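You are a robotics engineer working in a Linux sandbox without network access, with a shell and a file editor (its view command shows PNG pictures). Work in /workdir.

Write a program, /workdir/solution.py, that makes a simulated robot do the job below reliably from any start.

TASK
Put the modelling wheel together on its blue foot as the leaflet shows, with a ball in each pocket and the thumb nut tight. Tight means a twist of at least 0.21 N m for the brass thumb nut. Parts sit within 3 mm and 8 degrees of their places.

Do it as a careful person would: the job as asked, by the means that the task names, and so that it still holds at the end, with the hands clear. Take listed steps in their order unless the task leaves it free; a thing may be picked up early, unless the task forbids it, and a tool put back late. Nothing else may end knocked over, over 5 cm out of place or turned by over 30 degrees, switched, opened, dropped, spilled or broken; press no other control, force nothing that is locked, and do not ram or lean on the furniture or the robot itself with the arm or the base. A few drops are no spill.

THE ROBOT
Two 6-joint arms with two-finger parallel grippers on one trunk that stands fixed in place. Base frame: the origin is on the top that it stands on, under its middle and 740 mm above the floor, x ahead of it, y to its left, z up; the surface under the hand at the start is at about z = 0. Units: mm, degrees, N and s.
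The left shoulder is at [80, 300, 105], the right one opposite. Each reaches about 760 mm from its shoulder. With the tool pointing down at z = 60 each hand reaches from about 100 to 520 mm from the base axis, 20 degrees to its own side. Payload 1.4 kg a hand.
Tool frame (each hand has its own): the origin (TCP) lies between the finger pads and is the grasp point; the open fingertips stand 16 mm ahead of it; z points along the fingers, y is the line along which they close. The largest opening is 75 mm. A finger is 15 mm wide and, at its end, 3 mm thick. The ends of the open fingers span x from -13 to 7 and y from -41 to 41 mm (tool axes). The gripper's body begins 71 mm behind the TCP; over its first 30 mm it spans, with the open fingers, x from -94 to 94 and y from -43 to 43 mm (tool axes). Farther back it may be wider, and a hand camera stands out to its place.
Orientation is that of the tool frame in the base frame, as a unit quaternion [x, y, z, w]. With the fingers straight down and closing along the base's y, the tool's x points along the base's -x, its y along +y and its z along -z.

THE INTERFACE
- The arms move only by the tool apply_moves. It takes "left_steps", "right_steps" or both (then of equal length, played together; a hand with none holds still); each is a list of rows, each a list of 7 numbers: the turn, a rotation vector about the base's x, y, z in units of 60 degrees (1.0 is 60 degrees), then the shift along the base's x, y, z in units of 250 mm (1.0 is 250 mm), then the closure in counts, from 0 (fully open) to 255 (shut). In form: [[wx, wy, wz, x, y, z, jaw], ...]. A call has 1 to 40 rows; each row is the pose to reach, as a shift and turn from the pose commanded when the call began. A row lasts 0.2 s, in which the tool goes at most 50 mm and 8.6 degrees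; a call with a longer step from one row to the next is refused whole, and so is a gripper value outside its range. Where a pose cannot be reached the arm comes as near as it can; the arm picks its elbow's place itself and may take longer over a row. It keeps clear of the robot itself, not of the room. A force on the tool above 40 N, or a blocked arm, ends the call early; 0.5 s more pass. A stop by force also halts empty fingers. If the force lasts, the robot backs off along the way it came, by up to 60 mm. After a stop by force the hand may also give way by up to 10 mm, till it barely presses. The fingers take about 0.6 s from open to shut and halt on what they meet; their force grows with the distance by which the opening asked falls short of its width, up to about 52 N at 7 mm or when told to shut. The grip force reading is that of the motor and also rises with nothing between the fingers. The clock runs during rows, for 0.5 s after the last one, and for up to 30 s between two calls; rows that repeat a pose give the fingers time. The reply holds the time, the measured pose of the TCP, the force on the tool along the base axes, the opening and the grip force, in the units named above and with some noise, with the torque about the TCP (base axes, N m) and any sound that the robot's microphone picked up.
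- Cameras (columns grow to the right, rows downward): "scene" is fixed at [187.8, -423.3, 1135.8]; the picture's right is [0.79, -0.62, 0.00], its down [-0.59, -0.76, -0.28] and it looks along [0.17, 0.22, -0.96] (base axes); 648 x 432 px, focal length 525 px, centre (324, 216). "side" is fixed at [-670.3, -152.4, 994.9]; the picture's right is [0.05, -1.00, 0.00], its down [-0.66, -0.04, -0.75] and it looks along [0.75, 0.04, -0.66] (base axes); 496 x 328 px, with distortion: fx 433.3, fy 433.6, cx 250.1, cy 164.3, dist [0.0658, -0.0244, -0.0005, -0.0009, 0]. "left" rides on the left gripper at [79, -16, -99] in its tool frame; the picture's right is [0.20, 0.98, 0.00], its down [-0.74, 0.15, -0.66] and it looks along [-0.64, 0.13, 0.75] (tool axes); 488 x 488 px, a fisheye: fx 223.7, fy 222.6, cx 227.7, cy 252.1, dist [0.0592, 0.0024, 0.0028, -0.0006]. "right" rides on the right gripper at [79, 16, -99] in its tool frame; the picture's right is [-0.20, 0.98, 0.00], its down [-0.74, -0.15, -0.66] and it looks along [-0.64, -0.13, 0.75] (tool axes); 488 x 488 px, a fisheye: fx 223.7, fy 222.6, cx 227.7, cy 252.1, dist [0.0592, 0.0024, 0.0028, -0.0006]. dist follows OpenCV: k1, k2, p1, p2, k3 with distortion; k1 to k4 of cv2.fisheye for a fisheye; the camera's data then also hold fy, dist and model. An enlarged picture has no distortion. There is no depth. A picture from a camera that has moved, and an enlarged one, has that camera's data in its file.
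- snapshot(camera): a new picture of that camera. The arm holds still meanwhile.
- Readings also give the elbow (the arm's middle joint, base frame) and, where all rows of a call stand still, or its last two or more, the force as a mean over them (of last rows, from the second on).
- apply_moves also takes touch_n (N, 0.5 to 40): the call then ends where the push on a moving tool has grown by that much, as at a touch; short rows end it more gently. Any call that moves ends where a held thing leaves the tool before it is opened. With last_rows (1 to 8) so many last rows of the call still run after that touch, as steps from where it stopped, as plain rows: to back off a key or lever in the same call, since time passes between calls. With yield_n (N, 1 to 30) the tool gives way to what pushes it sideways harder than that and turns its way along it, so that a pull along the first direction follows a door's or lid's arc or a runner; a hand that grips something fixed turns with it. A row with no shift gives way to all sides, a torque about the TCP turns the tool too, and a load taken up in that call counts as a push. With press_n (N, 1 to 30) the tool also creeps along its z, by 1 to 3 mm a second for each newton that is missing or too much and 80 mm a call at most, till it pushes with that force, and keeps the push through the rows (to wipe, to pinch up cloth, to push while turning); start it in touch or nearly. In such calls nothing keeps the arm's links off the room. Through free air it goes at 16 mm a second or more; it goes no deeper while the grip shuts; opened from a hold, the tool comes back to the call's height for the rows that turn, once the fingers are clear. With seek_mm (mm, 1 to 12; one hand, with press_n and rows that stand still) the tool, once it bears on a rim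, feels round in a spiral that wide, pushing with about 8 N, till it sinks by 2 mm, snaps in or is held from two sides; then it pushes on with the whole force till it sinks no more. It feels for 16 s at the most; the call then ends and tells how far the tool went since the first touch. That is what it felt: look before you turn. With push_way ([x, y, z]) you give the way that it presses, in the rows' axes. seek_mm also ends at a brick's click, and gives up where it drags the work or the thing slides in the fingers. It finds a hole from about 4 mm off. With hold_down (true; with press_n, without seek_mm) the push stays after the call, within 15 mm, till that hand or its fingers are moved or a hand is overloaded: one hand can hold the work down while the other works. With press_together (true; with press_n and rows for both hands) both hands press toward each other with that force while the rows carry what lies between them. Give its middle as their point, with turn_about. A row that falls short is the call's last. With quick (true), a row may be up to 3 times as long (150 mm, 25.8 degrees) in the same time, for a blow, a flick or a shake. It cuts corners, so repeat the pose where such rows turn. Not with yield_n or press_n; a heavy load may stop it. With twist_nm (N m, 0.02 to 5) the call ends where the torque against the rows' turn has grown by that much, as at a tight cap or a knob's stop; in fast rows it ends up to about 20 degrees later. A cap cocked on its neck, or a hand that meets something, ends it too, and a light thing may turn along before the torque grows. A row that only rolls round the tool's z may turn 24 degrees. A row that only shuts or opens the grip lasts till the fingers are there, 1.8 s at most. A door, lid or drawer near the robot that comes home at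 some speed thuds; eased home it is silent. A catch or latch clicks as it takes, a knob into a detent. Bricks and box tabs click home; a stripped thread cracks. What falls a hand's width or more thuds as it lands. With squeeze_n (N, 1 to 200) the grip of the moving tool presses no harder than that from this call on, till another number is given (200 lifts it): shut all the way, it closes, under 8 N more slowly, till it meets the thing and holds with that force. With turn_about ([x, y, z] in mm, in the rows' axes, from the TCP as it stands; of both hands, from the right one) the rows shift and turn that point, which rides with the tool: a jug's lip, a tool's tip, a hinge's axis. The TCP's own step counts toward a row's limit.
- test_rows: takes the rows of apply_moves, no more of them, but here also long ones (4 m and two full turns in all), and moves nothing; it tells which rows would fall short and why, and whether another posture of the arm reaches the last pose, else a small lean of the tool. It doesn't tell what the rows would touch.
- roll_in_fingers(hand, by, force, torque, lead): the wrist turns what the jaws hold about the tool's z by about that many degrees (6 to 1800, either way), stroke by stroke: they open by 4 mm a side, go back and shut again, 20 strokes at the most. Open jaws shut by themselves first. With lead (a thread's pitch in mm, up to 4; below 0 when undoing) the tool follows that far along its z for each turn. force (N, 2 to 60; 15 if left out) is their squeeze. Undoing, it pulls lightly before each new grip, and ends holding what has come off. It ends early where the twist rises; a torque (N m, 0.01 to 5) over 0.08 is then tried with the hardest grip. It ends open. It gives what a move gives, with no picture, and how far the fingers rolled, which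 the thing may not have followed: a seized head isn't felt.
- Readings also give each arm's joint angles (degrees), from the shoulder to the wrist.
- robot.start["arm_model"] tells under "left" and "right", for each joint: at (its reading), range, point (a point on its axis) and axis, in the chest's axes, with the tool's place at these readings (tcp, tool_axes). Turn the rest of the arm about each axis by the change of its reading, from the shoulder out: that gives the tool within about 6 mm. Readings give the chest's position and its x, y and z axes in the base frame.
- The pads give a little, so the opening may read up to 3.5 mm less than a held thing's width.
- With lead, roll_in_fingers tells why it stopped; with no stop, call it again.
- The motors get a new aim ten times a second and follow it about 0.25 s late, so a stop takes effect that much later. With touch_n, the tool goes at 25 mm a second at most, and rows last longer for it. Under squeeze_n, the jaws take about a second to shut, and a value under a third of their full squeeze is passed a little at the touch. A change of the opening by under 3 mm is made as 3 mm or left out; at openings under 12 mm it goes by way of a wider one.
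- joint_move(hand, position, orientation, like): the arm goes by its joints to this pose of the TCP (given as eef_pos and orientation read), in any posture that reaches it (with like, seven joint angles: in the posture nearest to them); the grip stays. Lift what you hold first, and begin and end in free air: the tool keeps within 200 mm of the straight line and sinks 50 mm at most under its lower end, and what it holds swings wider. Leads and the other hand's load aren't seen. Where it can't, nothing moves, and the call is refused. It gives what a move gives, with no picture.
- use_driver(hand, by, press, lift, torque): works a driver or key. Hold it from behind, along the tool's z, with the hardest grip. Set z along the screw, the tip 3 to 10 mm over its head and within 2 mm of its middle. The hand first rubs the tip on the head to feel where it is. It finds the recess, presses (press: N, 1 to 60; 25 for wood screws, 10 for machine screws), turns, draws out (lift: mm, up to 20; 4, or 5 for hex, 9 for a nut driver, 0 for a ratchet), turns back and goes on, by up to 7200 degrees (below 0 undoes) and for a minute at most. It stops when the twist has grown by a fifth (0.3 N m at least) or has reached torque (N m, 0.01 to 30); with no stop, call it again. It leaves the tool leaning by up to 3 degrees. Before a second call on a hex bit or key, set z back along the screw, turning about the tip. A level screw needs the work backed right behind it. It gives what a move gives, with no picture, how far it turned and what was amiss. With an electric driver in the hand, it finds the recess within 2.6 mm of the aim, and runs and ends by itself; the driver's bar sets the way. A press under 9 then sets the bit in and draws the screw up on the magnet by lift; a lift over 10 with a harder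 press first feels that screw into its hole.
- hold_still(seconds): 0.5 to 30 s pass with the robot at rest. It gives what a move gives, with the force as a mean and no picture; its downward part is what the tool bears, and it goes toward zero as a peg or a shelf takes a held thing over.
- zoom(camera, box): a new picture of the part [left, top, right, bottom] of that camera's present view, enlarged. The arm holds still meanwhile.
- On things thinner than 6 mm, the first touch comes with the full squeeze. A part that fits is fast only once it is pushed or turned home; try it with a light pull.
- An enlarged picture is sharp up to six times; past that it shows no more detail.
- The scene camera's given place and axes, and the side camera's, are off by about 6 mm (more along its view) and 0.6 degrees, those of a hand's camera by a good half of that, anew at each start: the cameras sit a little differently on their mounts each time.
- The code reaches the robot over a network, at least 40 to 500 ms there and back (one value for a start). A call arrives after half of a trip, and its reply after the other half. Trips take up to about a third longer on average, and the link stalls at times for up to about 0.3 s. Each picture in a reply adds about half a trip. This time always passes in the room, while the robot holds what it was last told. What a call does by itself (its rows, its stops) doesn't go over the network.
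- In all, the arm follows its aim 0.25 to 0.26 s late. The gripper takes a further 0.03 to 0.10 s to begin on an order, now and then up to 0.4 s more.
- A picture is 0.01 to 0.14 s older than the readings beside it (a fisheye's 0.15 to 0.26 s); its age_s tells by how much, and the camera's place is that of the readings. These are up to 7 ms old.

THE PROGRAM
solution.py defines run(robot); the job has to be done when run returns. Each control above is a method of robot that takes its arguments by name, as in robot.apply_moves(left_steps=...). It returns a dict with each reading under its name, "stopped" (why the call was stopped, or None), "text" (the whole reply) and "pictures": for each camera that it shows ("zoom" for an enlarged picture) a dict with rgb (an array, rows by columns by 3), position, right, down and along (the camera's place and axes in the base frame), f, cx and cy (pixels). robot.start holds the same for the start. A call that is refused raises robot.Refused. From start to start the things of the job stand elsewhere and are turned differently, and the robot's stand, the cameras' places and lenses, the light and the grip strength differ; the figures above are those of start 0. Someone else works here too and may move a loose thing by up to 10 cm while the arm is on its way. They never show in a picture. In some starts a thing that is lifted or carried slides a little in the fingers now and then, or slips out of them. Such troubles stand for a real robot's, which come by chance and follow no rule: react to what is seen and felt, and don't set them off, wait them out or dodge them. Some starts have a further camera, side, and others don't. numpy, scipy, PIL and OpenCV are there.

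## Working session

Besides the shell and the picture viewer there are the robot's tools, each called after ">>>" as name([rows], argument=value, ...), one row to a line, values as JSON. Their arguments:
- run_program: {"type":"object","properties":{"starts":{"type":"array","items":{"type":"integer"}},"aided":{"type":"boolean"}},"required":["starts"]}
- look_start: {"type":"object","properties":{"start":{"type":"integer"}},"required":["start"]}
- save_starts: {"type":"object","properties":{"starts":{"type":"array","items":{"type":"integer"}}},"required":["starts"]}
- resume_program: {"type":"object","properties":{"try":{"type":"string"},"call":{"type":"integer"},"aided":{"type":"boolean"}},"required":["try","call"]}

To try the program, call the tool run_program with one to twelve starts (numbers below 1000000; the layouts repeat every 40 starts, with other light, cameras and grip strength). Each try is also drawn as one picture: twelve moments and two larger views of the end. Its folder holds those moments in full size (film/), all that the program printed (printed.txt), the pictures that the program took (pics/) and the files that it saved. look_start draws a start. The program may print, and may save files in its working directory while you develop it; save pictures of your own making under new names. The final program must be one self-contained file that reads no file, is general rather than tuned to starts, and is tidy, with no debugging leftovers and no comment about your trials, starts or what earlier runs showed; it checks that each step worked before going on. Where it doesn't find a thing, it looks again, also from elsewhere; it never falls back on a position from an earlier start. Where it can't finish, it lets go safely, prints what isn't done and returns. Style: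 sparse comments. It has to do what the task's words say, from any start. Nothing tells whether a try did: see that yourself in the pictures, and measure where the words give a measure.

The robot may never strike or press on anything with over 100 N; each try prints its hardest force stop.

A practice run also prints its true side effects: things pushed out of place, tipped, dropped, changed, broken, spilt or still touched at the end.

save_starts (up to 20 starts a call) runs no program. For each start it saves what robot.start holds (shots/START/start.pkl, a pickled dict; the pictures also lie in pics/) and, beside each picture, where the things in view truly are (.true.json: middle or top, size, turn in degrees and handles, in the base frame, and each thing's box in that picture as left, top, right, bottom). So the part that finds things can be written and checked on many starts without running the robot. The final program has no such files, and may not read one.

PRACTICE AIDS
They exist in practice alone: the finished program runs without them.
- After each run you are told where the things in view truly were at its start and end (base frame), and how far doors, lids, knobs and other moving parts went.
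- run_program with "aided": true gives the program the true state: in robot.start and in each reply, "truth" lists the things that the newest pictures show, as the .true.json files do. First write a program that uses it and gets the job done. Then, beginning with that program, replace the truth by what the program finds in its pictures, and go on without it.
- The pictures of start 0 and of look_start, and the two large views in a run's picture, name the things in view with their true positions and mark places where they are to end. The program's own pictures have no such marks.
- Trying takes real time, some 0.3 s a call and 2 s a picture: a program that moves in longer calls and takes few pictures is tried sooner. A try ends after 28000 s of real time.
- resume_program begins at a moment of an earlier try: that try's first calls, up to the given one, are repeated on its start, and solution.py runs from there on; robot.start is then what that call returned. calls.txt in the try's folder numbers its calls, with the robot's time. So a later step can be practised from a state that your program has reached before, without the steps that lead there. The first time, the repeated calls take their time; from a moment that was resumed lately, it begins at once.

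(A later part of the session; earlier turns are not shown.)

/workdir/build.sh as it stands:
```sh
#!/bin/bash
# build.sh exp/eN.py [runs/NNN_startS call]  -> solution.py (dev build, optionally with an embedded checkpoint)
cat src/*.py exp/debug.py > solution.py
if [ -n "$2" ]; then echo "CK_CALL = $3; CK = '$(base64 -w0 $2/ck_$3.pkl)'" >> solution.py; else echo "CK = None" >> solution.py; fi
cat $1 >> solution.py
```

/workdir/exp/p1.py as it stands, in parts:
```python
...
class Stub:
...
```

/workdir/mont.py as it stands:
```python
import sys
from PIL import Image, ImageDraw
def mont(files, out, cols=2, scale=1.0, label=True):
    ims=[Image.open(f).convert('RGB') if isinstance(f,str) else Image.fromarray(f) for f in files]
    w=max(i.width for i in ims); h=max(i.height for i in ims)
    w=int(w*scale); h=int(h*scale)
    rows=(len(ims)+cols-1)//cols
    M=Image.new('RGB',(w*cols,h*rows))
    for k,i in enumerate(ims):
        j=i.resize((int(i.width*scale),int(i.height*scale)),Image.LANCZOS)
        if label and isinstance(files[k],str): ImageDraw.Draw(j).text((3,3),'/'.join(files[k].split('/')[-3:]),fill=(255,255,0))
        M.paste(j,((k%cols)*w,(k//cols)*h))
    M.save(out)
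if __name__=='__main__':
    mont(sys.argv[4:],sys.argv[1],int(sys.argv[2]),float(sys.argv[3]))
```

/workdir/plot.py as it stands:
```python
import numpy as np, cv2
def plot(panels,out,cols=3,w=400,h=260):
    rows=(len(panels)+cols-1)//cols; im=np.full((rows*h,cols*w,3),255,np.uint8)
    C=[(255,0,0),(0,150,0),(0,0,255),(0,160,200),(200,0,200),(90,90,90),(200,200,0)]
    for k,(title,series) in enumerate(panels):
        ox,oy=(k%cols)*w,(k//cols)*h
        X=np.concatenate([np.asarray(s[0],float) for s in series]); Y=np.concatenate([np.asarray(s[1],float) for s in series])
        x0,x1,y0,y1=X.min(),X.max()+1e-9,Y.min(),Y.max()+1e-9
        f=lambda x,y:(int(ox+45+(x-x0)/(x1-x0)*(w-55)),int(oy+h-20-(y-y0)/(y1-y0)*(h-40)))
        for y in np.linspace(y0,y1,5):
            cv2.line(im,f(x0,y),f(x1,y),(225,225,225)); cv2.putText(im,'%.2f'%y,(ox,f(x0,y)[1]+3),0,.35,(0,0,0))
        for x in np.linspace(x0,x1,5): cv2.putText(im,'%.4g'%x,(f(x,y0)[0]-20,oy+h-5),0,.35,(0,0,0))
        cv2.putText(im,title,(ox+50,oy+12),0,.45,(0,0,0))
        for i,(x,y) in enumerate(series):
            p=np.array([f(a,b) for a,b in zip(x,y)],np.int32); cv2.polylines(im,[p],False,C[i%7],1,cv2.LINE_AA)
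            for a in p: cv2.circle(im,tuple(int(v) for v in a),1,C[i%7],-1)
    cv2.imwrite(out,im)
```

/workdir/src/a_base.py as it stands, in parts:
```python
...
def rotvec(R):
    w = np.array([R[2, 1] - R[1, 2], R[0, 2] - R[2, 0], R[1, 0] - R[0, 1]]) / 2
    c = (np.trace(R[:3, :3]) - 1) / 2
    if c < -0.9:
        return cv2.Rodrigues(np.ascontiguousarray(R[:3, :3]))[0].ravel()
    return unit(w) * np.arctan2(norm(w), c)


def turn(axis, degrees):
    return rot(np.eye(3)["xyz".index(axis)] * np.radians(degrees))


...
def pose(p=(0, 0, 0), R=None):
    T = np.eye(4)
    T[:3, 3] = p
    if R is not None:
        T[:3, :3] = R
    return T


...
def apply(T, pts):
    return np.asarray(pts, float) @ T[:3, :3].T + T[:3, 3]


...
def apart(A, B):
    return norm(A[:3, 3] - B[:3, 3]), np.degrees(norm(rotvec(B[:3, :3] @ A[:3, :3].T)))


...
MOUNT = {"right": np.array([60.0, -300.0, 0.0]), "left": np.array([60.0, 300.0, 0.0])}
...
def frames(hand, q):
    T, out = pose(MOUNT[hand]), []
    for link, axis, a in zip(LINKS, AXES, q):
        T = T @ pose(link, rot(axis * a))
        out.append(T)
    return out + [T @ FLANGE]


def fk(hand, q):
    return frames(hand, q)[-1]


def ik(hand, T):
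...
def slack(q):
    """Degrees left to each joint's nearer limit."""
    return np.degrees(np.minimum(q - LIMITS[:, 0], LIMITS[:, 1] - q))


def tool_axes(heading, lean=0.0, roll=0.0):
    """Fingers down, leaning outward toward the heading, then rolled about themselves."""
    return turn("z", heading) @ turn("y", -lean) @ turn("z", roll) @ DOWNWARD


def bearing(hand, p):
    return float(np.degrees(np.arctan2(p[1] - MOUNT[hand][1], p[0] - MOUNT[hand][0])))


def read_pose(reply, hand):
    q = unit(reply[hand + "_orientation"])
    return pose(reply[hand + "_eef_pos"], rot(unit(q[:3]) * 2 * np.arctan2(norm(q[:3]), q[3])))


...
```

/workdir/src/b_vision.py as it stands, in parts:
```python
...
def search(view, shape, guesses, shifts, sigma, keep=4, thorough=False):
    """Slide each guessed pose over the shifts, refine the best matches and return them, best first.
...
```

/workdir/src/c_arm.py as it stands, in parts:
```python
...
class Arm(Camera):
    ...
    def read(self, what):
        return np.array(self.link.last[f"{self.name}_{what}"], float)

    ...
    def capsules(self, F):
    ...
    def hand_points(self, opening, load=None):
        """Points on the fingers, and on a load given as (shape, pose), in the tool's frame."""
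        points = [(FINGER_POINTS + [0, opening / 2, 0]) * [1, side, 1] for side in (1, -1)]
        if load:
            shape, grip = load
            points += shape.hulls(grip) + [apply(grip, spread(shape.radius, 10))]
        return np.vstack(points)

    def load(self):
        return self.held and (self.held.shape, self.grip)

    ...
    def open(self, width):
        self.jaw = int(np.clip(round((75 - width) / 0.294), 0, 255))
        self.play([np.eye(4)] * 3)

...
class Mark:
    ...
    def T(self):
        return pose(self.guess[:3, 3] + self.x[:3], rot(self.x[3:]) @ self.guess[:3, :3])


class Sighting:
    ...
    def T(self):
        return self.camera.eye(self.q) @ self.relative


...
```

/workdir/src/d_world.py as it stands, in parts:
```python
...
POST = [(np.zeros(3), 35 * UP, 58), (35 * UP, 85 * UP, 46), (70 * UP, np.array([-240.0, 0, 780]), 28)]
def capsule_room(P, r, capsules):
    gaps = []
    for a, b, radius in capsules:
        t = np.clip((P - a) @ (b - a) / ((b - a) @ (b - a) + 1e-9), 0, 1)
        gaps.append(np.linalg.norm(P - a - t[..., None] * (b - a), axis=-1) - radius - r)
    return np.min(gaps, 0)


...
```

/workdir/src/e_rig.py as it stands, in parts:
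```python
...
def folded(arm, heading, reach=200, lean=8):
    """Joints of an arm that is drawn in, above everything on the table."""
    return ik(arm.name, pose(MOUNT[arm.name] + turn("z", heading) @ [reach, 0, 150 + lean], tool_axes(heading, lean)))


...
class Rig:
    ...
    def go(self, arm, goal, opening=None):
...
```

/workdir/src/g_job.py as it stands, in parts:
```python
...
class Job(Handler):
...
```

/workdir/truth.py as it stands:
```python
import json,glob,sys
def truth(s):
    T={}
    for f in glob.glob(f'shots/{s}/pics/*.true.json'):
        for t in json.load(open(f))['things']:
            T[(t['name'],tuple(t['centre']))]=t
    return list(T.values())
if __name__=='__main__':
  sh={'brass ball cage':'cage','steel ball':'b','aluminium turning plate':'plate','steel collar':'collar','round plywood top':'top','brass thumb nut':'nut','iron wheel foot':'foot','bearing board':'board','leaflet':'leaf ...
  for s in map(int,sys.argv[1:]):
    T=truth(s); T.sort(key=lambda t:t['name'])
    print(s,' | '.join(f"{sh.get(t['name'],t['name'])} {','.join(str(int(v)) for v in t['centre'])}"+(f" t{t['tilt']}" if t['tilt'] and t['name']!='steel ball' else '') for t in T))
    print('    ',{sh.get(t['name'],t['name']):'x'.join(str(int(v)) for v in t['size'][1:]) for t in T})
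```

View /workdir/start0/pics/000_scene.png

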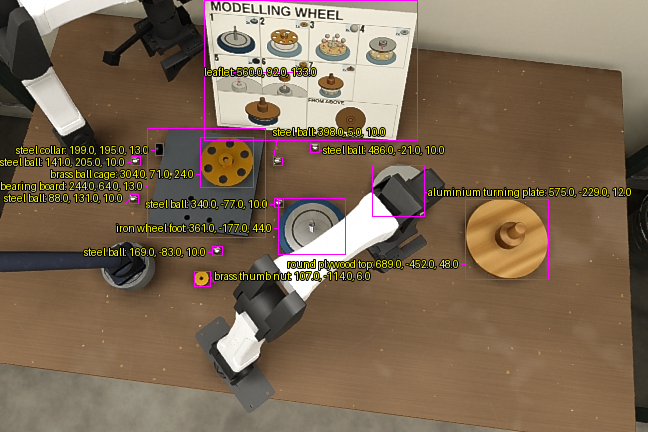

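```bash
cd /workdir; grep -n "body\|other arm\|leant" runs/018_start*/log.txt | cut -c1-420 | head -30; cat runs/020_start12/printed.txt | cut -c1-1200 | head
```

```text
runs/018_start12/log.txt:184:[154]    . r 4 [ -2.2   1.9 -33.6] 133  p [ 35.6 168.6  73.7] F [0.3 1.5 0.9] tz 0.0 w 36.1 g 0.1 t 234.6 ["right hand out of reach, approached as far as the arm can: row 2 (row 2: the arm would meet the robot's body; short by 12.0 mm and 0.0 degrees)"]
runs/018_start12/log.txt:186:[156]    . r 5 [ -2.1   1.  -23. ] 133  p [ 35.6 168.6  72.3] F [ 0.4 -0.8 -0.5] tz 0.02 w 36.1 g 0.1 t 235.6 ["right hand out of reach, approached as far as the arm can: row 1 (row 1: the arm would meet the robot's body; short by 4.0 mm and 0.0 degrees)"]
runs/018_start12/log.txt:187:[157]    . r 5 [ -2.1   1.  -21.6] 133  p [ 35.6 168.6  72.2] F [-0.3 -0.5  1.5] tz -0.01 w 36.1 g 0.1 t 236.3 ["right hand out of reach, approached as far as the arm can: row 1 (row 1: the arm would meet the robot's body; short by 5.0 mm and 0.0 degrees)"]
runs/018_start12/log.txt:188:[158]    . r 10 [ -2.3   1.1 -40.6] 133 {'touch_n': 10} p [ 35.7 168.9  70.9] F [ 0.1 -1.9  0.1] tz 0.01 w 36.1 g 0.1 t 237.1 ["right hand out of reach, approached as far as the arm can: row 1 (row 1: the arm would meet the robot's body; short by 5.0 mm and 0.0 degrees)"]
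runs/018_start12/log.txt:189:[159]    . r 8 [ -2.4   0.8 -39.3] 133  p [ 35.7 168.9  71. ] F [-0.7 -1.5  0.1] tz 0.03 w 36.1 g 0.0 t 237.9 ["right hand out of reach, approached as far as the arm can: row 1 (row 1: the arm would meet the robot's body; short by 6.0 mm and 0.0 degrees)"]
runs/018_start12/log.txt:190:[160]    . r 8 [ -2.4   0.8 -39.4] 133  p [ 35.7 169.   71. ] F [-0.2 -1.1  0.3] tz 0.02 w 36.1 g 0.0 t 238.7 ["right hand out of reach, approached as far as the arm can: row 1 (row 1: the arm would meet the robot's body; short by 5.0 mm and 0.0 degrees)"]
runs/018_start12/log.txt:191:[161]    . r 8 [ -2.4   0.7 -39.4] 133  p [ 35.7 169.   71. ] F [-0.3 -0.9 -0.6] tz 0.02 w 36.1 g 0.1 t 239.5 ["right hand out of reach, approached as far as the arm can: row 1 (row 1: the arm would meet the robot's body; short by 5.0 mm and 0.0 degrees)"]
runs/018_start12/log.txt:195:[164]    . r 9 [ 0.7 -0.6 57.6] 133  p [ 35.5 169.9 113.7] F [ 0.6 -0.8 -0.3] tz 0.0 w 36.0 g 0.1 t 244.0 ['right hand out of reach, approached as far as the arm can: row 7 (row 7: the arm would meet the other arm; short by 7.0 mm and 0.0 degrees)']
runs/018_start12/log.txt:211:[178]    . r 6 [  0.4   0.4 -20.3] 133 {'touch_n': 10} p [ 31.8 171.4  38.1] F [-0.1  0.7  0.7] tz 0.02 w 36.0 g 0.1 t 269.0 ["right hand out of reach, approached as far as the arm can: row 4 (row 4: the arm would meet the robot's body; short by 4.0 mm and 0.0 degrees)"]
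runs/018_start12/log.txt:212:[179]    . r 3 [ 0.8  0.4 -8.3] 133  p [ 31.8 171.4  38. ] F [-0.6 -0.6  0.7] tz -0.01 w 36.0 g 0.1 t 269.8 ["right hand out of reach, approached as far as the arm can: row 1 (row 1: the arm would meet the robot's body; short by 4.0 mm and 0.0 degrees)"]
runs/018_start12/log.txt:213:[180]    . r 3 [ 0.8  0.4 -8.2] 133  p [ 31.8 171.3  38. ] F [ 0.5 -0.2  0.2] tz 0.0 w 36.0 g 0.1 t 270.6 ["right hand out of reach, approached as far as the arm can: row 1 (row 1: the arm would meet the robot's body; short by 4.0 mm and 0.0 degrees)"]
runs/018_start12/log.txt:214:[181]    . r 3 [ 0.8  0.5 -8.2] 133  p [ 31.8 171.3  37.9] F [0.  0.2 0. ] tz -0.02 w 36.0 g 0.1 t 271.4 ["right hand out of reach, approached as far as the arm can: row 1 (row 1: the arm would meet the robot's body; short by 4.0 mm and 0.0 degrees)"]
runs/018_start12/log.txt:221:[187]    . r 9 [ 0.8 -0.6 59.9] 255  p [ 32.9 172.2 102.9] F [0.2 0.1 0.1] tz -0.04 w 0.0 g 40.6 t 283.8 ['right hand out of reach, approached as far as the arm can: row 6 (row 6: the arm would meet the other arm; short by 6.0 mm and 0.0 degrees)']
runs/018_start12/log.txt:238:[206]    . r 4 [ -3.2   4.  -33.4] 133  p [ 70.8 179.9  78. ] F [-0.5  0.1  6.7] tz -0.01 w 35.9 g 0.1 t 311.4 ["right hand out of reach, approached as far as the arm can: row 1 (row 1: the arm would meet the robot's body; short by 4.0 mm and 0.0 degrees)"]
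runs/018_start12/log.txt:240:[208]    . r 6 [ -3.4   3.4 -29.6] 133  p [ 70.8 179.8  78. ] F [ 0.8 -0.5  7. ] tz -0.02 w 35.9 g 0.1 t 312.6 ["right hand out of reach, approached as far as the arm can: row 1 (row 1: the arm would meet the robot's body; short by 7.0 mm and 0.0 degrees)"]
runs/018_start12/log.txt:241:[209]    . r 6 [ -3.4   3.5 -29.6] 133  p [ 70.8 179.8  78. ] F [-0.8 -1.4  5.8] tz 0.02 w 35.9 g 0.0 t 313.4 ["right hand out of reach, approached as far as the arm can: row 1 (row 1: the arm would meet the robot's body; short by 6.0 mm and 0.0 degrees)"]
runs/018_start12/log.txt:242:[210]    . r 11 [ -3.7   3.6 -48.6] 133 {'touch_n': 10} p [ 70.8 179.8  78. ] F [ 0.7 -0.7  7.3] tz 0.01 w 35.9 g 0.1 t 314.2 ["right hand out of reach, approached as far as the arm can: row 1 (row 1: the arm would meet the robot's body; short by 5.0 mm and 0.0 degrees)"]
runs/018_start12/log.txt:243:[211]    . r 10 [ -3.7   3.6 -48.6] 133  p [ 70.8 179.8  78. ] F [-0.5 -0.4  7. ] tz 0.01 w 35.9 g 0.1 t 315.0 ["right hand out of reach, approached as far as the arm can: row 1 (row 1: the arm would meet the robot's body; short by 6.0 mm and 0.0 degrees)"]
runs/018_start12/log.txt:244:[212]    . r 10 [ -3.7   3.6 -48.6] 133  p [ 70.8 179.8  78. ] F [-0.1 -1.3  6.7] tz 0.02 w 35.9 g 0.1 t 315.8 ["right hand out of reach, approached as far as the arm can: row 1 (row 1: the arm would meet the robot's body; short by 5.0 mm and 0.0 degrees)"]
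runs/018_start12/log.txt:245:[213]    . r 10 [ -3.7   3.6 -48.6] 133  p [ 70.8 179.8  78. ] F [-0.2 -0.9  5.8] tz 0.03 w 35.9 g 0.0 t 316.6 ["right hand out of reach, approached as far as the arm can: row 1 (row 1: the arm would meet the robot's body; short by 6.0 mm and 0.0 degrees)"]
runs/018_start12/log.txt:249:[216]    . r 8 [ 0.6 -0.6 51.5] 133  p [ 73.  180.   88.9] F [-0.1  0.6 -0.3] tz 0.03 w 36.0 g 0.1 t 320.5 ['right hand out of reach, approached as far as the arm can: row 3 (row 3: the arm would meet the other arm; short by 6.0 mm and 0.0 degrees)']
runs/018_start12/log.txt:264:[229]    . r 4 [ -1.4   2.1 -32.5] 133  p [ 69.8 181.4  77.7] F [-0.1 -0.5  7.3] tz 0.04 w 35.9 g 0.1 t 344.7 ["right hand out of reach, approached as far as the arm can: row 1 (row 1: the arm would meet the robot's body; short by 4.0 mm and 0.0 degrees)"]
runs/018_start12/log.txt:266:[231]    . r 6 [ -1.8   1.3 -28.7] 133  p [ 69.8 181.4  77.6] F [-0.8  0.1  8.2] tz 0.04 w 35.9 g 0.0 t 345.9 ["right hand out of reach, approached as far as the arm can: row 1 (row 1: the arm would meet the robot's body; short by 7.0 mm and 0.0 degrees)"]
runs/018_start12/log.txt:267:[232]    . r 6 [ -1.8   1.3 -28.6] 133  p [ 69.8 181.4  77.6] F [ 1.  -0.8  7.6] tz 0.05 w 35.9 g 0.1 t 346.7 ["right hand out of reach, approached as far as the arm can: row 1 (row 1: the arm would meet the robot's body; short by 5.0 mm and 0.0 degrees)"]
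runs/018_start12/log.txt:268:[233]    . r 11 [ -2.    1.5 -47.6] 133 {'touch_n': 10} p [ 69.8 181.4  77.6] F [ 0.2 -1.   6.7] tz 0.03 w 35.9 g 0.1 t 347.5 ["right hand out of reach, approached as far as the arm can: row 1 (row 1: the arm would meet the robot's body; short by 4.0 mm and 0.0 degrees)"]
runs/018_start12/log.txt:269:[234]    . r 9 [ -2.    1.5 -47.6] 133  p [ 69.8 181.3  77.6] F [ 1.  -1.2  6.5] tz 0.04 w 35.9 g 0.0 t 348.3 ["right hand out of reach, approached as far as the arm can: row 1 (row 1: the arm would meet the robot's body; short by 5.0 mm and 0.0 degrees)"]
runs/018_start12/log.txt:270:[235]    . r 9 [ -2.    1.6 -47.6] 133  p [ 69.8 181.3  77.6] F [ 0.4 -0.9  6.2] tz 0.02 w 35.9 g 0.0 t 349.1 ["right hand out of reach, approached as far as the arm can: row 1 (row 1: the arm would meet the robot's body; short by 7.0 mm and 0.0 degrees)"]
runs/018_start12/log.txt:271:[236]    . r 9 [ -2.    1.6 -47.6] 133  p [ 69.8 181.3  77.6] F [-0.2 -0.6  6.9] tz 0.02 w 35.9 g 0.1 t 349.9 ["right hand out of reach, approached as far as the arm can: row 1 (row 1: the arm would meet the robot's body; short by 7.0 mm and 0.0 degrees)"]
runs/018_start12/log.txt:275:[239]    . r 8 [ 0.6 -0.6 53.1] 133  p [ 71.5 182.4  90.8] F [-0.4 -1.2 -1.7] tz -0.04 w 36.0 g 0.1 t 354.0 ['right hand out of reach, approached as far as the arm can: row 3 (row 3: the arm would meet the other arm; short by 6.0 mm and 0.0 degrees)']
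runs/018_start12/log.txt:291:[253]    . r 4 [ -3.1  -0.4 -31.7] 133  p [ 73.4 180.7  76.1] F [0.6 0.6 0.9] tz 0.0 w 36.0 g 0.0 t 379.2 ["right hand out of reach, approached as far as the arm can: row 1 (row 1: the arm would meet the robot's body; short by 5.0 mm and 0.0 degrees)"]
{'stopped': None, 'text': "right hand would fall short: row 4, 7, 8 (row 4: the arm would meet the robot's body; short by 49.0 mm and 0.0 degrees; another posture of the arm reaches the last pose)", 'right hand would fall short': "row 4, 7, 8 (row 4: the arm would meet the robot's body; short by 49.0 mm and 0.0 degrees; another posture of the arm reaches the last pose)", 'truth': [{'name': 'brass ball cage', 'centre': [269.0, 106.0, 24.0], 'size': [117.0, 117.0, 19.0], 'yaw': -45.0, 'tilt': 0, 'foot_top_z': [14.0, 33.0]}, {'name': 'steel ball', 'centre': [218.0, -16.0, 24.0], 'size': [20.0, 20.0, 20.0], 'yaw': -16.0, 'tilt': 0, 'foot_top_z': [14.0, 34.0]}, {'name': 'steel ball', 'centre': [23.0, 100.0, 10.0], 'size': [20.0, 20.0, 20.0], 'yaw': -8.0, 'tilt': 0, 'foot_top_z': [0.0, 20.0]}, {'name': 'steel ball', 'centre': [151.0, 227.0, 10.0], 'size': [20.0, 20.0, 20.0], 'yaw': -179.0, 'tilt': 0, 'foot_top_z': [0.0, 20.0]}, {'name': 'steel ball', 'centre': [44.0, 170.0, 10.0], 'size': [20.0, 20.0, 20.0], 'yaw': -47.0, 'tilt': 0, 'foot_top_z': [0.0, 20.0]}, {'name': 'steel ball', 'centre': [137.0, -81.0, 10.0], 'size': [20.0, 20.0, 20.0], 'yaw': -134.0, 'tilt': 0, 'foot_top_z': [0.0, 
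{'stopped': None, 'clock': 0.0, 'chest position': [-0.1, 0.0, 105.0], 'chest axes': [[1.0, 0.0, 0.0], [0.0, 1.0, 0.0], [0.0, 0.0, 1.0]]}
```

```bash
cd /workdir && ls shots/12/pics runs/018_start12 | grep -v "^v0\|^ck" | head -30; python3 mont.py tmp/m.png 2 1.2 shots/12/pics/*scene.png shots/12/pics/*side.png 2>&1 | tail -1; python3 -c "
import pickle
s=pickle.load(open('shots/12/start.pkl','rb'))
print(s['arm_model'])"
```

```text
runs/018_start12:
calls.txt
film
film.png
log.txt
pics
printed.txt
solution.py
views.pkl

shots/12/pics:
000_left.json
000_left.png
000_left.true.json
000_right.json
000_right.png
000_right.true.json
000_scene.json
000_scene.png
000_scene.true.json
000_side.json
000_side.png
000_side.true.json
{'left': {'at': [11.4, 3.87, 0.0, 97.52, 78.69, 89.71, 11.19], 'range': [[-148.0, 173.0], [-88.0, 118.0], [0.0, 0.0], [2.0, 175.0], [-88.0, 88.0], [2.0, 178.0], [-118.0, 118.0]], 'point': [[60.0, 300.0, -40.9], [79.6, 296.0, 0.0], [79.6, 296.0, 0.0], [97.1, 292.5, 263.4], [344.1, 242.7, 273.9], [382.7, 234.9, 199.8], [343.9, 242.6, 164.6]], 'axis': [[0.0, 0.0, -1.0], [0.1977, 0.9803, 0.0], [0.0, 0.0, 0.0], [0.1977, 0.9803, 0.0], [0.1977, 0.9803, 0.0], [0.9803, -0.1977, -0.0014], [0.0023, 0.0048, 1.0]], 'slides': [False, False, False, False, False, False, False], 'tcp': [299.6, 242.1, 33.7], 'tool_axes': [[-1.0, 0.0037, 0.0023], [0.0037, 1.0, -0.0048], [-0.0023, -0.0048, -1.0]]}, 'right': {'at': [0.25, 24.82, 0.0, 72.81, 82.12, 89.63, 0.48], 'range': [[-148.0, 173.0], [-88.0, 118.0], [0.0, 0.0], [2.0, 175.0], [-88.0, 88.0], [2.0, 178.0], [-118.0, 118.0]], 'point': [[60.0, -300.0, -40.9], [80.0, -299.9, 0.0], [80.0, -299.9, 0.0], [190.8, -299.4, 239.6], [441.6, -298.3, 266.5], [481.5, -298.2, 192.7], [442.1, -298.1, 157.3]], 'axis': [[0.0, 0.0, 1.0], [-0.0044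, 1.0, 0.0], [0.0, 0.0, 0.0], [-0.0044, 1.0, 0.0], [-0.0044, 1.0, 0.0], [-1.0, -0.0044, -0.0043], [0.0043, 0.0066, -1.0]], 'slides': [False, False, False, False, False, False, False], 'tcp': [398.7, -297.1, 26.1], 'tool_axes': [[-1.0, 0.004, -0.0043], [0.004, 1.0, 0.0066], [0.0043, 0.0066, -1.0]]}}
```

```bash
cd /workdir && grep -n "PLAN\|calib" runs/018_start12/log.txt | cut -c1-260 | head -20; ls runs/018_start12/film; cat runs/018_start12/calls.txt | sed -n '200,215p' | cut -c1-200
```

```text
20:[16] PLAN cage [268.2 102.6  14. ] right 0.51 (7, 16) 48 [ 62.4  36.7 -16.1 -37.4  -0.2   1.7] cpu 1.42
32:[28] calib right [ 2.3  4.2 -2.3] [-0.1 -0.8  0.   0.  -0.  -0.3  1.5  3.4 -1.2  0.   0.   0.1  0.4  1.7  0. ] [-0.3 -0.5 -0. ] [-0.  -0.  -0.8] mount [ 1.2  0.6 -1.5]
65:[55] PLAN ball [215.9 -19.3  14. ] right 0.19 (0, 8) 36 [ 60.1  15.   16.7 -41.5  -4.1   2.6] cpu 1.84
87:[73] PLAN ball [132.1 -80.6   0. ] right 0.19 (0, np.int64(-8)) 36 [ 71.9  12.8  25.9 -32.3  -3.8  -0.8] cpu 1.84
108:[90] PLAN ball [523.2 -49.9   0. ] right 1.39 (0, 24) 36 [ 27.3  46.4 -26.7 -45.7  -4.9  -0.1] cpu 1.61
133:[111] PLAN ball [ 18.6 101.4   0. ] right 1.19 (0, 8) 36 [ 97.4  31.4  -4.4 -35.6  -8.9 -35.1] cpu 2.09
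155:[129] PLAN ball [147.7 225.2   0. ] right 3.23 (0, 32) 36 [ 74.8  49.7 -32.7 -36.9 -31.5 -53.6] cpu 2.47
180:[150] PLAN ball [ 43.3 172.7   0. ] right 2.36 (0, 24) 36 [ 90.6  31.8  -3.4 -54.5  -9.7 -10.7] cpu 1.89
206:[173] PLAN ball [ 44.7 172.7   0.2] right 2.52 (0, 24) 36 [ 93.9  33.4  -6.3 -49.9   9.2  34.1] cpu 1.91
234:[202] PLAN ball [ 84.7 181.3  -0. ] right 2.6 (0, 24) 36 [ 88.7  35.   -8.8 -50.1   7.4  29.2] cpu 1.8
260:[225] PLAN ball [ 81.1 183.6  -0.2] right 2.57 (0, 24) 36 [ 88.2  34.5  -7.5 -53.    1.5  14.7] cpu 1.65
287:[249] PLAN ball [ 80.8 183.3  -0.3] right 2.7 (0, 24) 36 [ 85.1  36.4 -11.  -48.2 -17.5 -29.8] cpu 1.64
314:[273] PLAN ball [ 80.4 182.9  -0.1] right 2.42 (0, 24) 36 [ 86.1  34.8  -8.1 -52.2 -11.5 -14.7] cpu 1.62
341:[297] PLAN ball [ 80.1 182.6  -0.1] right 2.91 (0, 24) 36 [ 88.2  34.4  -7.5 -52.9   1.5  14.8] cpu 2.1
367:[320] PLAN ball [ 80.1 182.4  -0.1] right 2.6 (0, 24) 36 [ 87.2  34.2  -7.  -53.8  -5.1   0.1] cpu 1.64
392:[342] PLAN ball [ 79.9 182.2  -0.2] right 3.08 (0, 24) 36 [ 84.5  38.9 -15.6 -41.8 -22.4 -45.4] cpu 2.16
417:[364] PLAN ball [ 79.8 182.1  -0.1] right 2.4 (0, 24) 36 [ 89.2  35.7  -9.8 -49.6   7.6  29.7] cpu 1.46
442:[386] PLAN ball [ 79.8 182.   -0.2] right 2.75 (0, 24) 36 [ 87.2  34.2  -7.  -53.8  -5.1   0.1] cpu 1.71
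467:[408] PLAN ball [ 79.7 181.8  -0.2] right 3.06 (0, 32) 36 [ 92.4  32.9  -3.8 -54.5  19.2  45.3] cpu 2.0
492:[430] PLAN ball [ 79.4 181.9  -0.5] right 2.92 (0, 24) 36 [ 87.2  34.2  -7.  -53.9  -5.1   0.1] cpu 1.96
00_0s.png
01_45s.png
02_83s.png
03_106s.png
04_148s.png
05_212s.png
06_296s.png
07_412s.png
08_570s.png
09_667s.png
10_785s.png
11_878s.png
200 297.7 s zoom
201 297.9 s zoom
202 298.2 s zoom
203 308.9 s apply_moves
204 310.1 s apply_moves
205 310.2 s zoom
206 311.4 s apply_moves
207 311.4 s zoom
208 312.6 s apply_moves
209 313.4 s apply_moves
210 314.2 s apply_moves
211 315.0 s apply_moves
212 315.8 s apply_moves
213 316.6 s apply_moves
214 318.0 s apply_moves
215 319.4 s apply_moves
```

View /workdir/runs/018_start12/film.png

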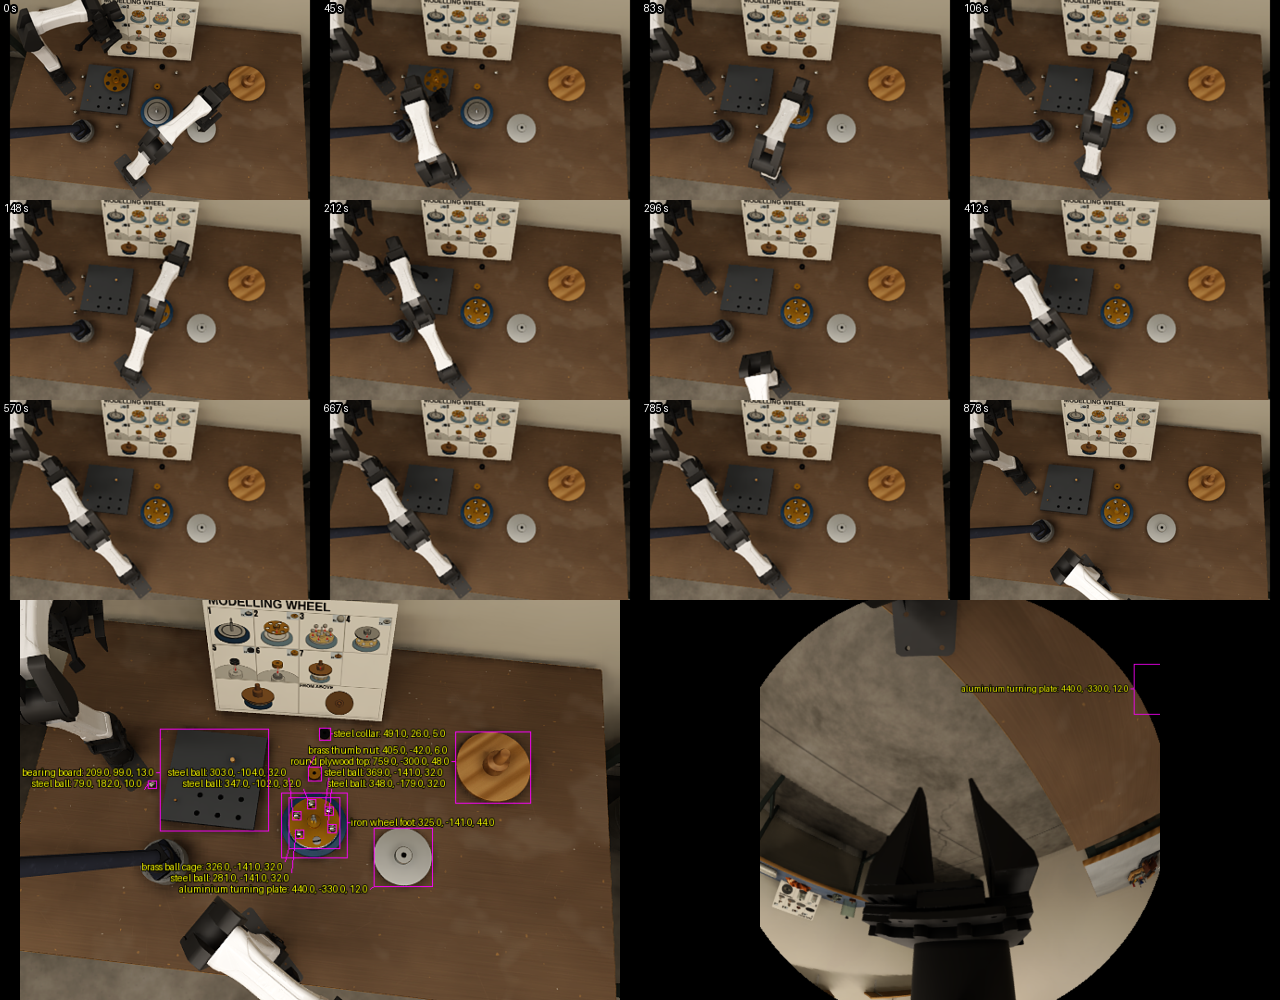

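```bash
cd /workdir && cat > exp/e10.py <<'EOF'
def run(robot):
    job=Job(robot); rng=np.random.default_rng(1); out=[]
    L=job.arms[1]; job.go(L,folded(L,np.degrees(L.q[0]))); job.go(L,folded(L,100))
    R=job.arms[0]; job.go(R,folded(R,0,280)); job.go(R,folded(R,30,280))
    A=read_pose(job.link.last,'right'); q0=R.q
    def rows(Ts): return [np.r_[np.degrees(rotvec(T[:3, :3] @ A[:3, :3].T)) / 60, (T[:3, 3] - A[:3, 3]) / 250, 130].tolist() for T in Ts]
    def test(tag,qs):
        qs=list(np.linspace(q0,qs[0],5)[1:-1])+list(qs)
        try: t=robot.test_rows(right_steps=rows([fk('right',q) for q in qs]))['text']
        except robot.Refused as e: t='refused '+str(e)
        out.append((tag,np.array(qs),t))
    n=0
    while n<350:
        r,z,lean,spin=rng.uniform([200,10,-25,-100],[620,170,50,100])
        q=ik('right',pose(MOUNT['right']+[r,0,z],tool_axes(spin,lean)))
        if slack(q).min()<2: continue
        test('sweep',[np.r_[a,q[1:]] for a in np.radians(np.linspace(45,117,37))]); n+=1
    n=0
    while n<350:
        x,y,lean,spin=rng.uniform([-20,-120,-25,-100],[160,230,50,100])
        qs=[ik('right',pose([x,y,z],tool_axes(spin+bearing('right',[x,y]),lean))) for z in np.arange(160,5,-5)]
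        qs=[q for q in qs if slack(q).min()>1]
        if len(qs)<15: continue
        test('down',qs); n+=1
    n=0
    while n<300:
        b,z,lean,spin=rng.uniform([-30,10,-70,-100],[60,120,70,100])
        qs=[ik('right',pose(MOUNT['right']+turn('z',b)@[r,0,z],tool_axes(spin+b,lean))) for r in np.arange(300,50,-7)]
        qs=[q for q in qs if slack(q).min()>1]
        if len(qs)<15: continue
        test('in',qs); n+=1
    pickle.dump((out,L.q),open('map.pkl','wb')); print(len(out), int(time.time()-_t0))
EOF
./build.sh exp/e10.py
```

```text
(no output)
```

>>> run_program(starts=[12], aided=true)

```text
start 12: the program ran to its end; ended at 92 s after 1004 calls; force stops 0; side effects: none; picture: runs/021_start12/film.png
truly, at the start (base frame, mm): brass ball cage middle [269.0, 106.0, 24.0], turned -45.0 degrees; steel ball middle [218.0, -16.0, 24.0], turned -16.0 degrees; steel ball middle [23.0, 100.0, 10.0], turned -8.0 degrees; steel ball middle [151.0, 227.0, 10.0], turned -179.0 degrees; steel ball middle [44.0, 170.0, 10.0], turned -47.0 degrees; steel ball middle [137.0, -81.0, 10.0], turned -134.0 degrees; steel ball middle [523.0, -44.0, 10.0], turned 169.0 degrees; aluminium turning plate middle [440.0, -330.0, 12.0], turned 44.0 degrees; steel collar middle [491.0, 26.0, 5.0], turned 41.0 degrees; round plywood top middle [759.0, -300.0, 48.0], turned -3.0 degrees; brass thumb nut middle [405.0, -42.0, 6.0], turned -131.0 degrees; iron wheel foot middle [325.0, -141.0, 44.0], turned -45.0 degrees; bearing board middle [209.0, 99.0, 13.0], turned -45.0 degrees; leaflet middle [535.0, 175.0, 133.0], turned -43.0 degrees
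truly, at the end (base frame, mm): brass ball cage middle [269.0, 106.0, 24.0], turned -45.0 degrees; steel ball middle [218.0, -16.0, 24.0], turned -16.0 degrees; steel ball middle [23.0, 100.0, 10.0], turned -8.0 degrees; steel ball middle [151.0, 227.0, 10.0], turned -179.0 degrees; steel ball middle [44.0, 170.0, 10.0], turned -47.0 degrees; steel ball middle [137.0, -81.0, 10.0], turned -134.0 degrees; steel ball middle [523.0, -44.0, 10.0], turned 169.0 degrees; aluminium turning plate middle [440.0, -330.0, 12.0], turned 44.0 degrees; steel collar middle [491.0, 26.0, 5.0], turned 41.0 degrees; round plywood top middle [759.0, -300.0, 48.0], turned -3.0 degrees; brass thumb nut middle [405.0, -42.0, 6.0], turned -131.0 degrees; iron wheel foot middle [325.0, -141.0, 44.0], turned -45.0 degrees; bearing board middle [209.0, 99.0, 13.0], turned -45.0 degrees; leaflet middle [535.0, 175.0, 133.0], turned -43.0 degrees
1000 177
```

```bash
cd /workdir && cat > exp/an20.py <<'EOF'
exec(open('/workdir/dev.py').read())
import re,collections
out,Lq=pickle.load(open('runs/021_start12/map.pkl','rb'))
C=collections.Counter(); S=[]
for tag,qs,t in out:
    m=re.search(r'\(row (\d+): ([^;]*); short by ([\d.]+) mm and ([\d.]+)',t)
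    C[tag,m[2] if m else t[:50]]+=1
    S.append((tag,qs,int(m[1])-1 if m else None,m[2] if m else None,float(m[3]) if m else 0,float(m[4]) if m else 0))
if __name__=='__main__':
  for k,v in C.items(): print(k,v)
  for tag in('sweep','down','in'):
    for s in [s for s in S if s[0]==tag and s[2] and 'body' in s[3]][:8]: print(tag,s[2],np.degrees(s[1][s[2]]).round(),fk('right',s[1][s[2]])[:3,3].round(),s[4:])
EOF
python3 exp/an20.py
```

```text
('sweep', "the arm would meet the robot's body") 305
('sweep', 'the arm would meet the other arm') 33
('sweep', 'every row is in reach') 11
('sweep', 'joint 4 at its end (1 is at the shoulder)') 1
('down', "the arm would meet the robot's body") 197
('down', 'every row is in reach') 122
('down', 'the arm would meet the other arm') 31
('in', "the arm would meet the robot's body") 257
('in', 'every row is in reach') 43
sweep 27 [ 93.  -8.  37. -65.  13.  18.] [68. 31. 78.] (13.0, 2.0)
sweep 27 [ 93.  21.  18. -70.  -4.  -7.] [ 30. 130.  14.] (17.0, 2.0)
sweep 21 [ 81.  12.  16. -20.  -6.  37.] [ 56. -44.  74.] (9.0, 2.0)
sweep 30 [99. -1.  5. -7. 13. 76.] [ 15. -36. 165.] (6.0, 1.0)
sweep 33 [105. -12.  31. -20.   9.  83.] [-11. -95.  95.] (7.0, 2.0)
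sweep 29 [ 97.  -9.  19. -22. -23. -62.] [ -2. -45. 141.] (10.0, 2.0)
sweep 21 [ 81.   7.   7. -10. -10.  69.] [ 34. -21. 138.] (5.0, 1.0)
sweep 20 [ 79.   7.  34. -57. -17. -45.] [101.  12.  11.] (10.0, 2.0)
down 30 [ 89.  -5.  42. -42.  -3. -32.] [ 79. -89.  25.] (4.0, 0.0)
down 31 [ 73.  -3.  41. -37.  13.  92.] [122. -73.  20.] (4.0, 0.0)
down 3 [ 97.   3.   7. -10.  41.  88.] [100.  -6. 160.] (35.0, 8.0)
down 3 [104.  35. -17.  -5.   2.  -8.] [-7. 18. 80.] (83.0, 17.0)
down 3 [ 98.   2.   5.  -7.  -0. -34.] [ 49. -57. 160.] (27.0, 11.0)
down 23 [ 92. -25.  48. -40.  -1.  -2.] [  54. -116.   60.] (7.0, 0.0)
down 13 [ 82. -49.  53. -45.   8.  10.] [ 103. -110.  110.] (5.0, 0.0)
down 3 [105. -13.  21. -31.  33.  53.] [ 45. -19. 160.] (13.0, 2.0)
in 33 [ 22. -48.  46. -10. -14. -48.] [ 140. -259.  106.] (10.0, 0.0)
in 31 [ 29.  31.  46. -22.  19. -12.] [ 138. -328.   11.] (8.0, 0.0)
in 28 [-77.  26.  47. -23. -29.  23.] [ 171. -357.   21.] (9.0, 0.0)
in 22 [109. -33.  69. -29.  68.  98.] [ 159. -166.   55.] (4.0, 0.0)
in 34 [ -4. -52.  47.  -9.  17.  49.] [ 140. -322.  105.] (8.0, 0.0)
in 19 [-27. -24.  51. -45.  -4. -14.] [ 228. -384.   43.] (5.0, 0.0)
in 29 [-45. -15.  51. -20. -16.  43.] [ 177. -311.   56.] (6.0, 0.0)
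in 30 [  2. -38.  45.  -9. -17. -87.] [ 170. -288.   94.] (8.0, 0.0)
```

```bash
cd /workdir; cat > exp/an21.py <<'EOF'
__name__='x'
exec(open('/workdir/exp/an20.py').read())
exec(open('/workdir/exp/p1.py').read())
job=Job(Stub(12)); arm=job.arms[0]; arm.x[:]=0; L=job.arms[1]; L.x[:]=0
B=[];FREE=[]
for tag,qs,i,why,mm,dg in S:
    FREE+=list(qs[3:(max(i-2,3) if i is not None else None)])
    if i is None or i<6 or 'body' not in why: continue
    step=apart(fk('right',qs[i]),fk('right',qs[i-1]))[0]
    if step>30: continue
    B.append((tag,qs[i]+(qs[i-1]-qs[i])*min(mm/step,2)))
names=['base','upper','crook','fore','motor','body','palm0','palm1','stalk','lens','fing']
def parts(q):
    F=arm.frames(q); C=arm.capsules(F)
    return [(np.linspace(a,b,8),r) for a,b,r in C]+[(apply(F[-1],arm.hand_points(75)),0)],C
pickle.dump((B,FREE),open('tmp/bound.pkl','wb'))
Lbase=L.capsules(L.frames(Lq))[:1]
if len(sys.argv)>1:
  for tag in('sweep','down','in'):
    rows=[]
    for t,q in B:
        if t!=tag: continue
        P,C=parts(q); obs={'p0':POST[:1],'p1':POST[1:2],'mast':POST[2:],'own':C[:1],'left':Lbase}
        best=min((capsule_room(p,r,o).min(),n,k) for n,(p,r) in zip(names[1:],P[1:]) for k,o in obs.items() if not(k=='own' and n in('upper',)))
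        rows.append(best)
    G=collections.defaultdict(list)
    for d,n,k in rows: G[k,n].append(d)
    for k,v in sorted(G.items()): print(tag,k,len(v),np.percentile(v,[0,25,50,75,100]).round())
EOF
python3 exp/an21.py 1
```

```text
sweep ('left', 'fing') 17 [21. 33. 44. 51. 67.]
sweep ('left', 'lens') 2 [40. 45. 49. 54. 59.]
sweep ('left', 'motor') 1 [53. 53. 53. 53. 53.]
sweep ('left', 'palm0') 2 [43. 46. 49. 52. 55.]
sweep ('mast', 'fing') 28 [-6. -4. -2.  1. 14.]
sweep ('mast', 'fore') 29 [-10. -10.  -9.  -8.   2.]
sweep ('mast', 'lens') 33 [-8. -5. -4. -3.  1.]
sweep ('mast', 'motor') 4 [-2. -1. -1. -0. -0.]
sweep ('mast', 'palm0') 14 [-4.  1.  3.  4. 10.]
sweep ('mast', 'palm1') 5 [-13. -12.  -8.  -5.  -4.]
sweep ('mast', 'stalk') 4 [-11.  -7.  -6.  -5.  -4.]
sweep ('p0', 'fing') 36 [-13.  -4.  -3.  -1.  46.]
sweep ('p0', 'lens') 8 [-18.  -5.  -1.  37.  61.]
sweep ('p0', 'palm0') 1 [-1. -1. -1. -1. -1.]
sweep ('p1', 'fing') 79 [-19. -12. -10.  -6.  53.]
sweep ('p1', 'lens') 30 [-22. -16. -14.  -8.  41.]
sweep ('p1', 'motor') 1 [-6. -6. -6. -6. -6.]
sweep ('p1', 'palm0') 7 [-13.  -9.  -3.  -1.   1.]
sweep ('p1', 'palm1') 4 [-19. -13. -10.  -8.  -7.]
down ('left', 'fing') 1 [44. 44. 44. 44. 44.]
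down ('mast', 'fing') 12 [-5. -2. -1.  2. 11.]
down ('mast', 'fore') 4 [-10. -10.   7.  26.  32.]
down ('mast', 'lens') 5 [-5. -3. -3. -2. -0.]
down ('mast', 'motor') 1 [-3. -3. -3. -3. -3.]
down ('mast', 'palm0') 1 [-0. -0. -0. -0. -0.]
down ('mast', 'palm1') 1 [-10. -10. -10. -10. -10.]
down ('own', 'lens') 6 [-1.  1.  2.  3.  6.]
down ('p0', 'fing') 16 [-19.  -8.  -4.   2.  56.]
down ('p0', 'lens') 6 [-15.  -9.  -5.   8.  43.]
down ('p1', 'fing') 45 [-18. -13. -11.  -7.  18.]
down ('p1', 'lens') 9 [-23. -21. -19. -18.  37.]
down ('p1', 'palm0') 4 [-9. -8. -7. -7. -6.]
down ('p1', 'palm1') 1 [-20. -20. -20. -20. -20.]
down ('p1', 'stalk') 2 [-19. -19. -18. -18. -18.]
in ('own', 'body') 5 [10. 18. 29. 47. 50.]
in ('own', 'fing') 174 [-22.   1.   2.   5.  49.]
in ('own', 'lens') 65 [-9.  1.  5. 15. 42.]
in ('own', 'palm1') 6 [-6. -3. -2. -0.  4.]
in ('p0', 'motor') 4 [-11. -10.   5.  21.  22.]
in ('p1', 'motor') 3 [-8. -4. -1.  0.  1.]
```

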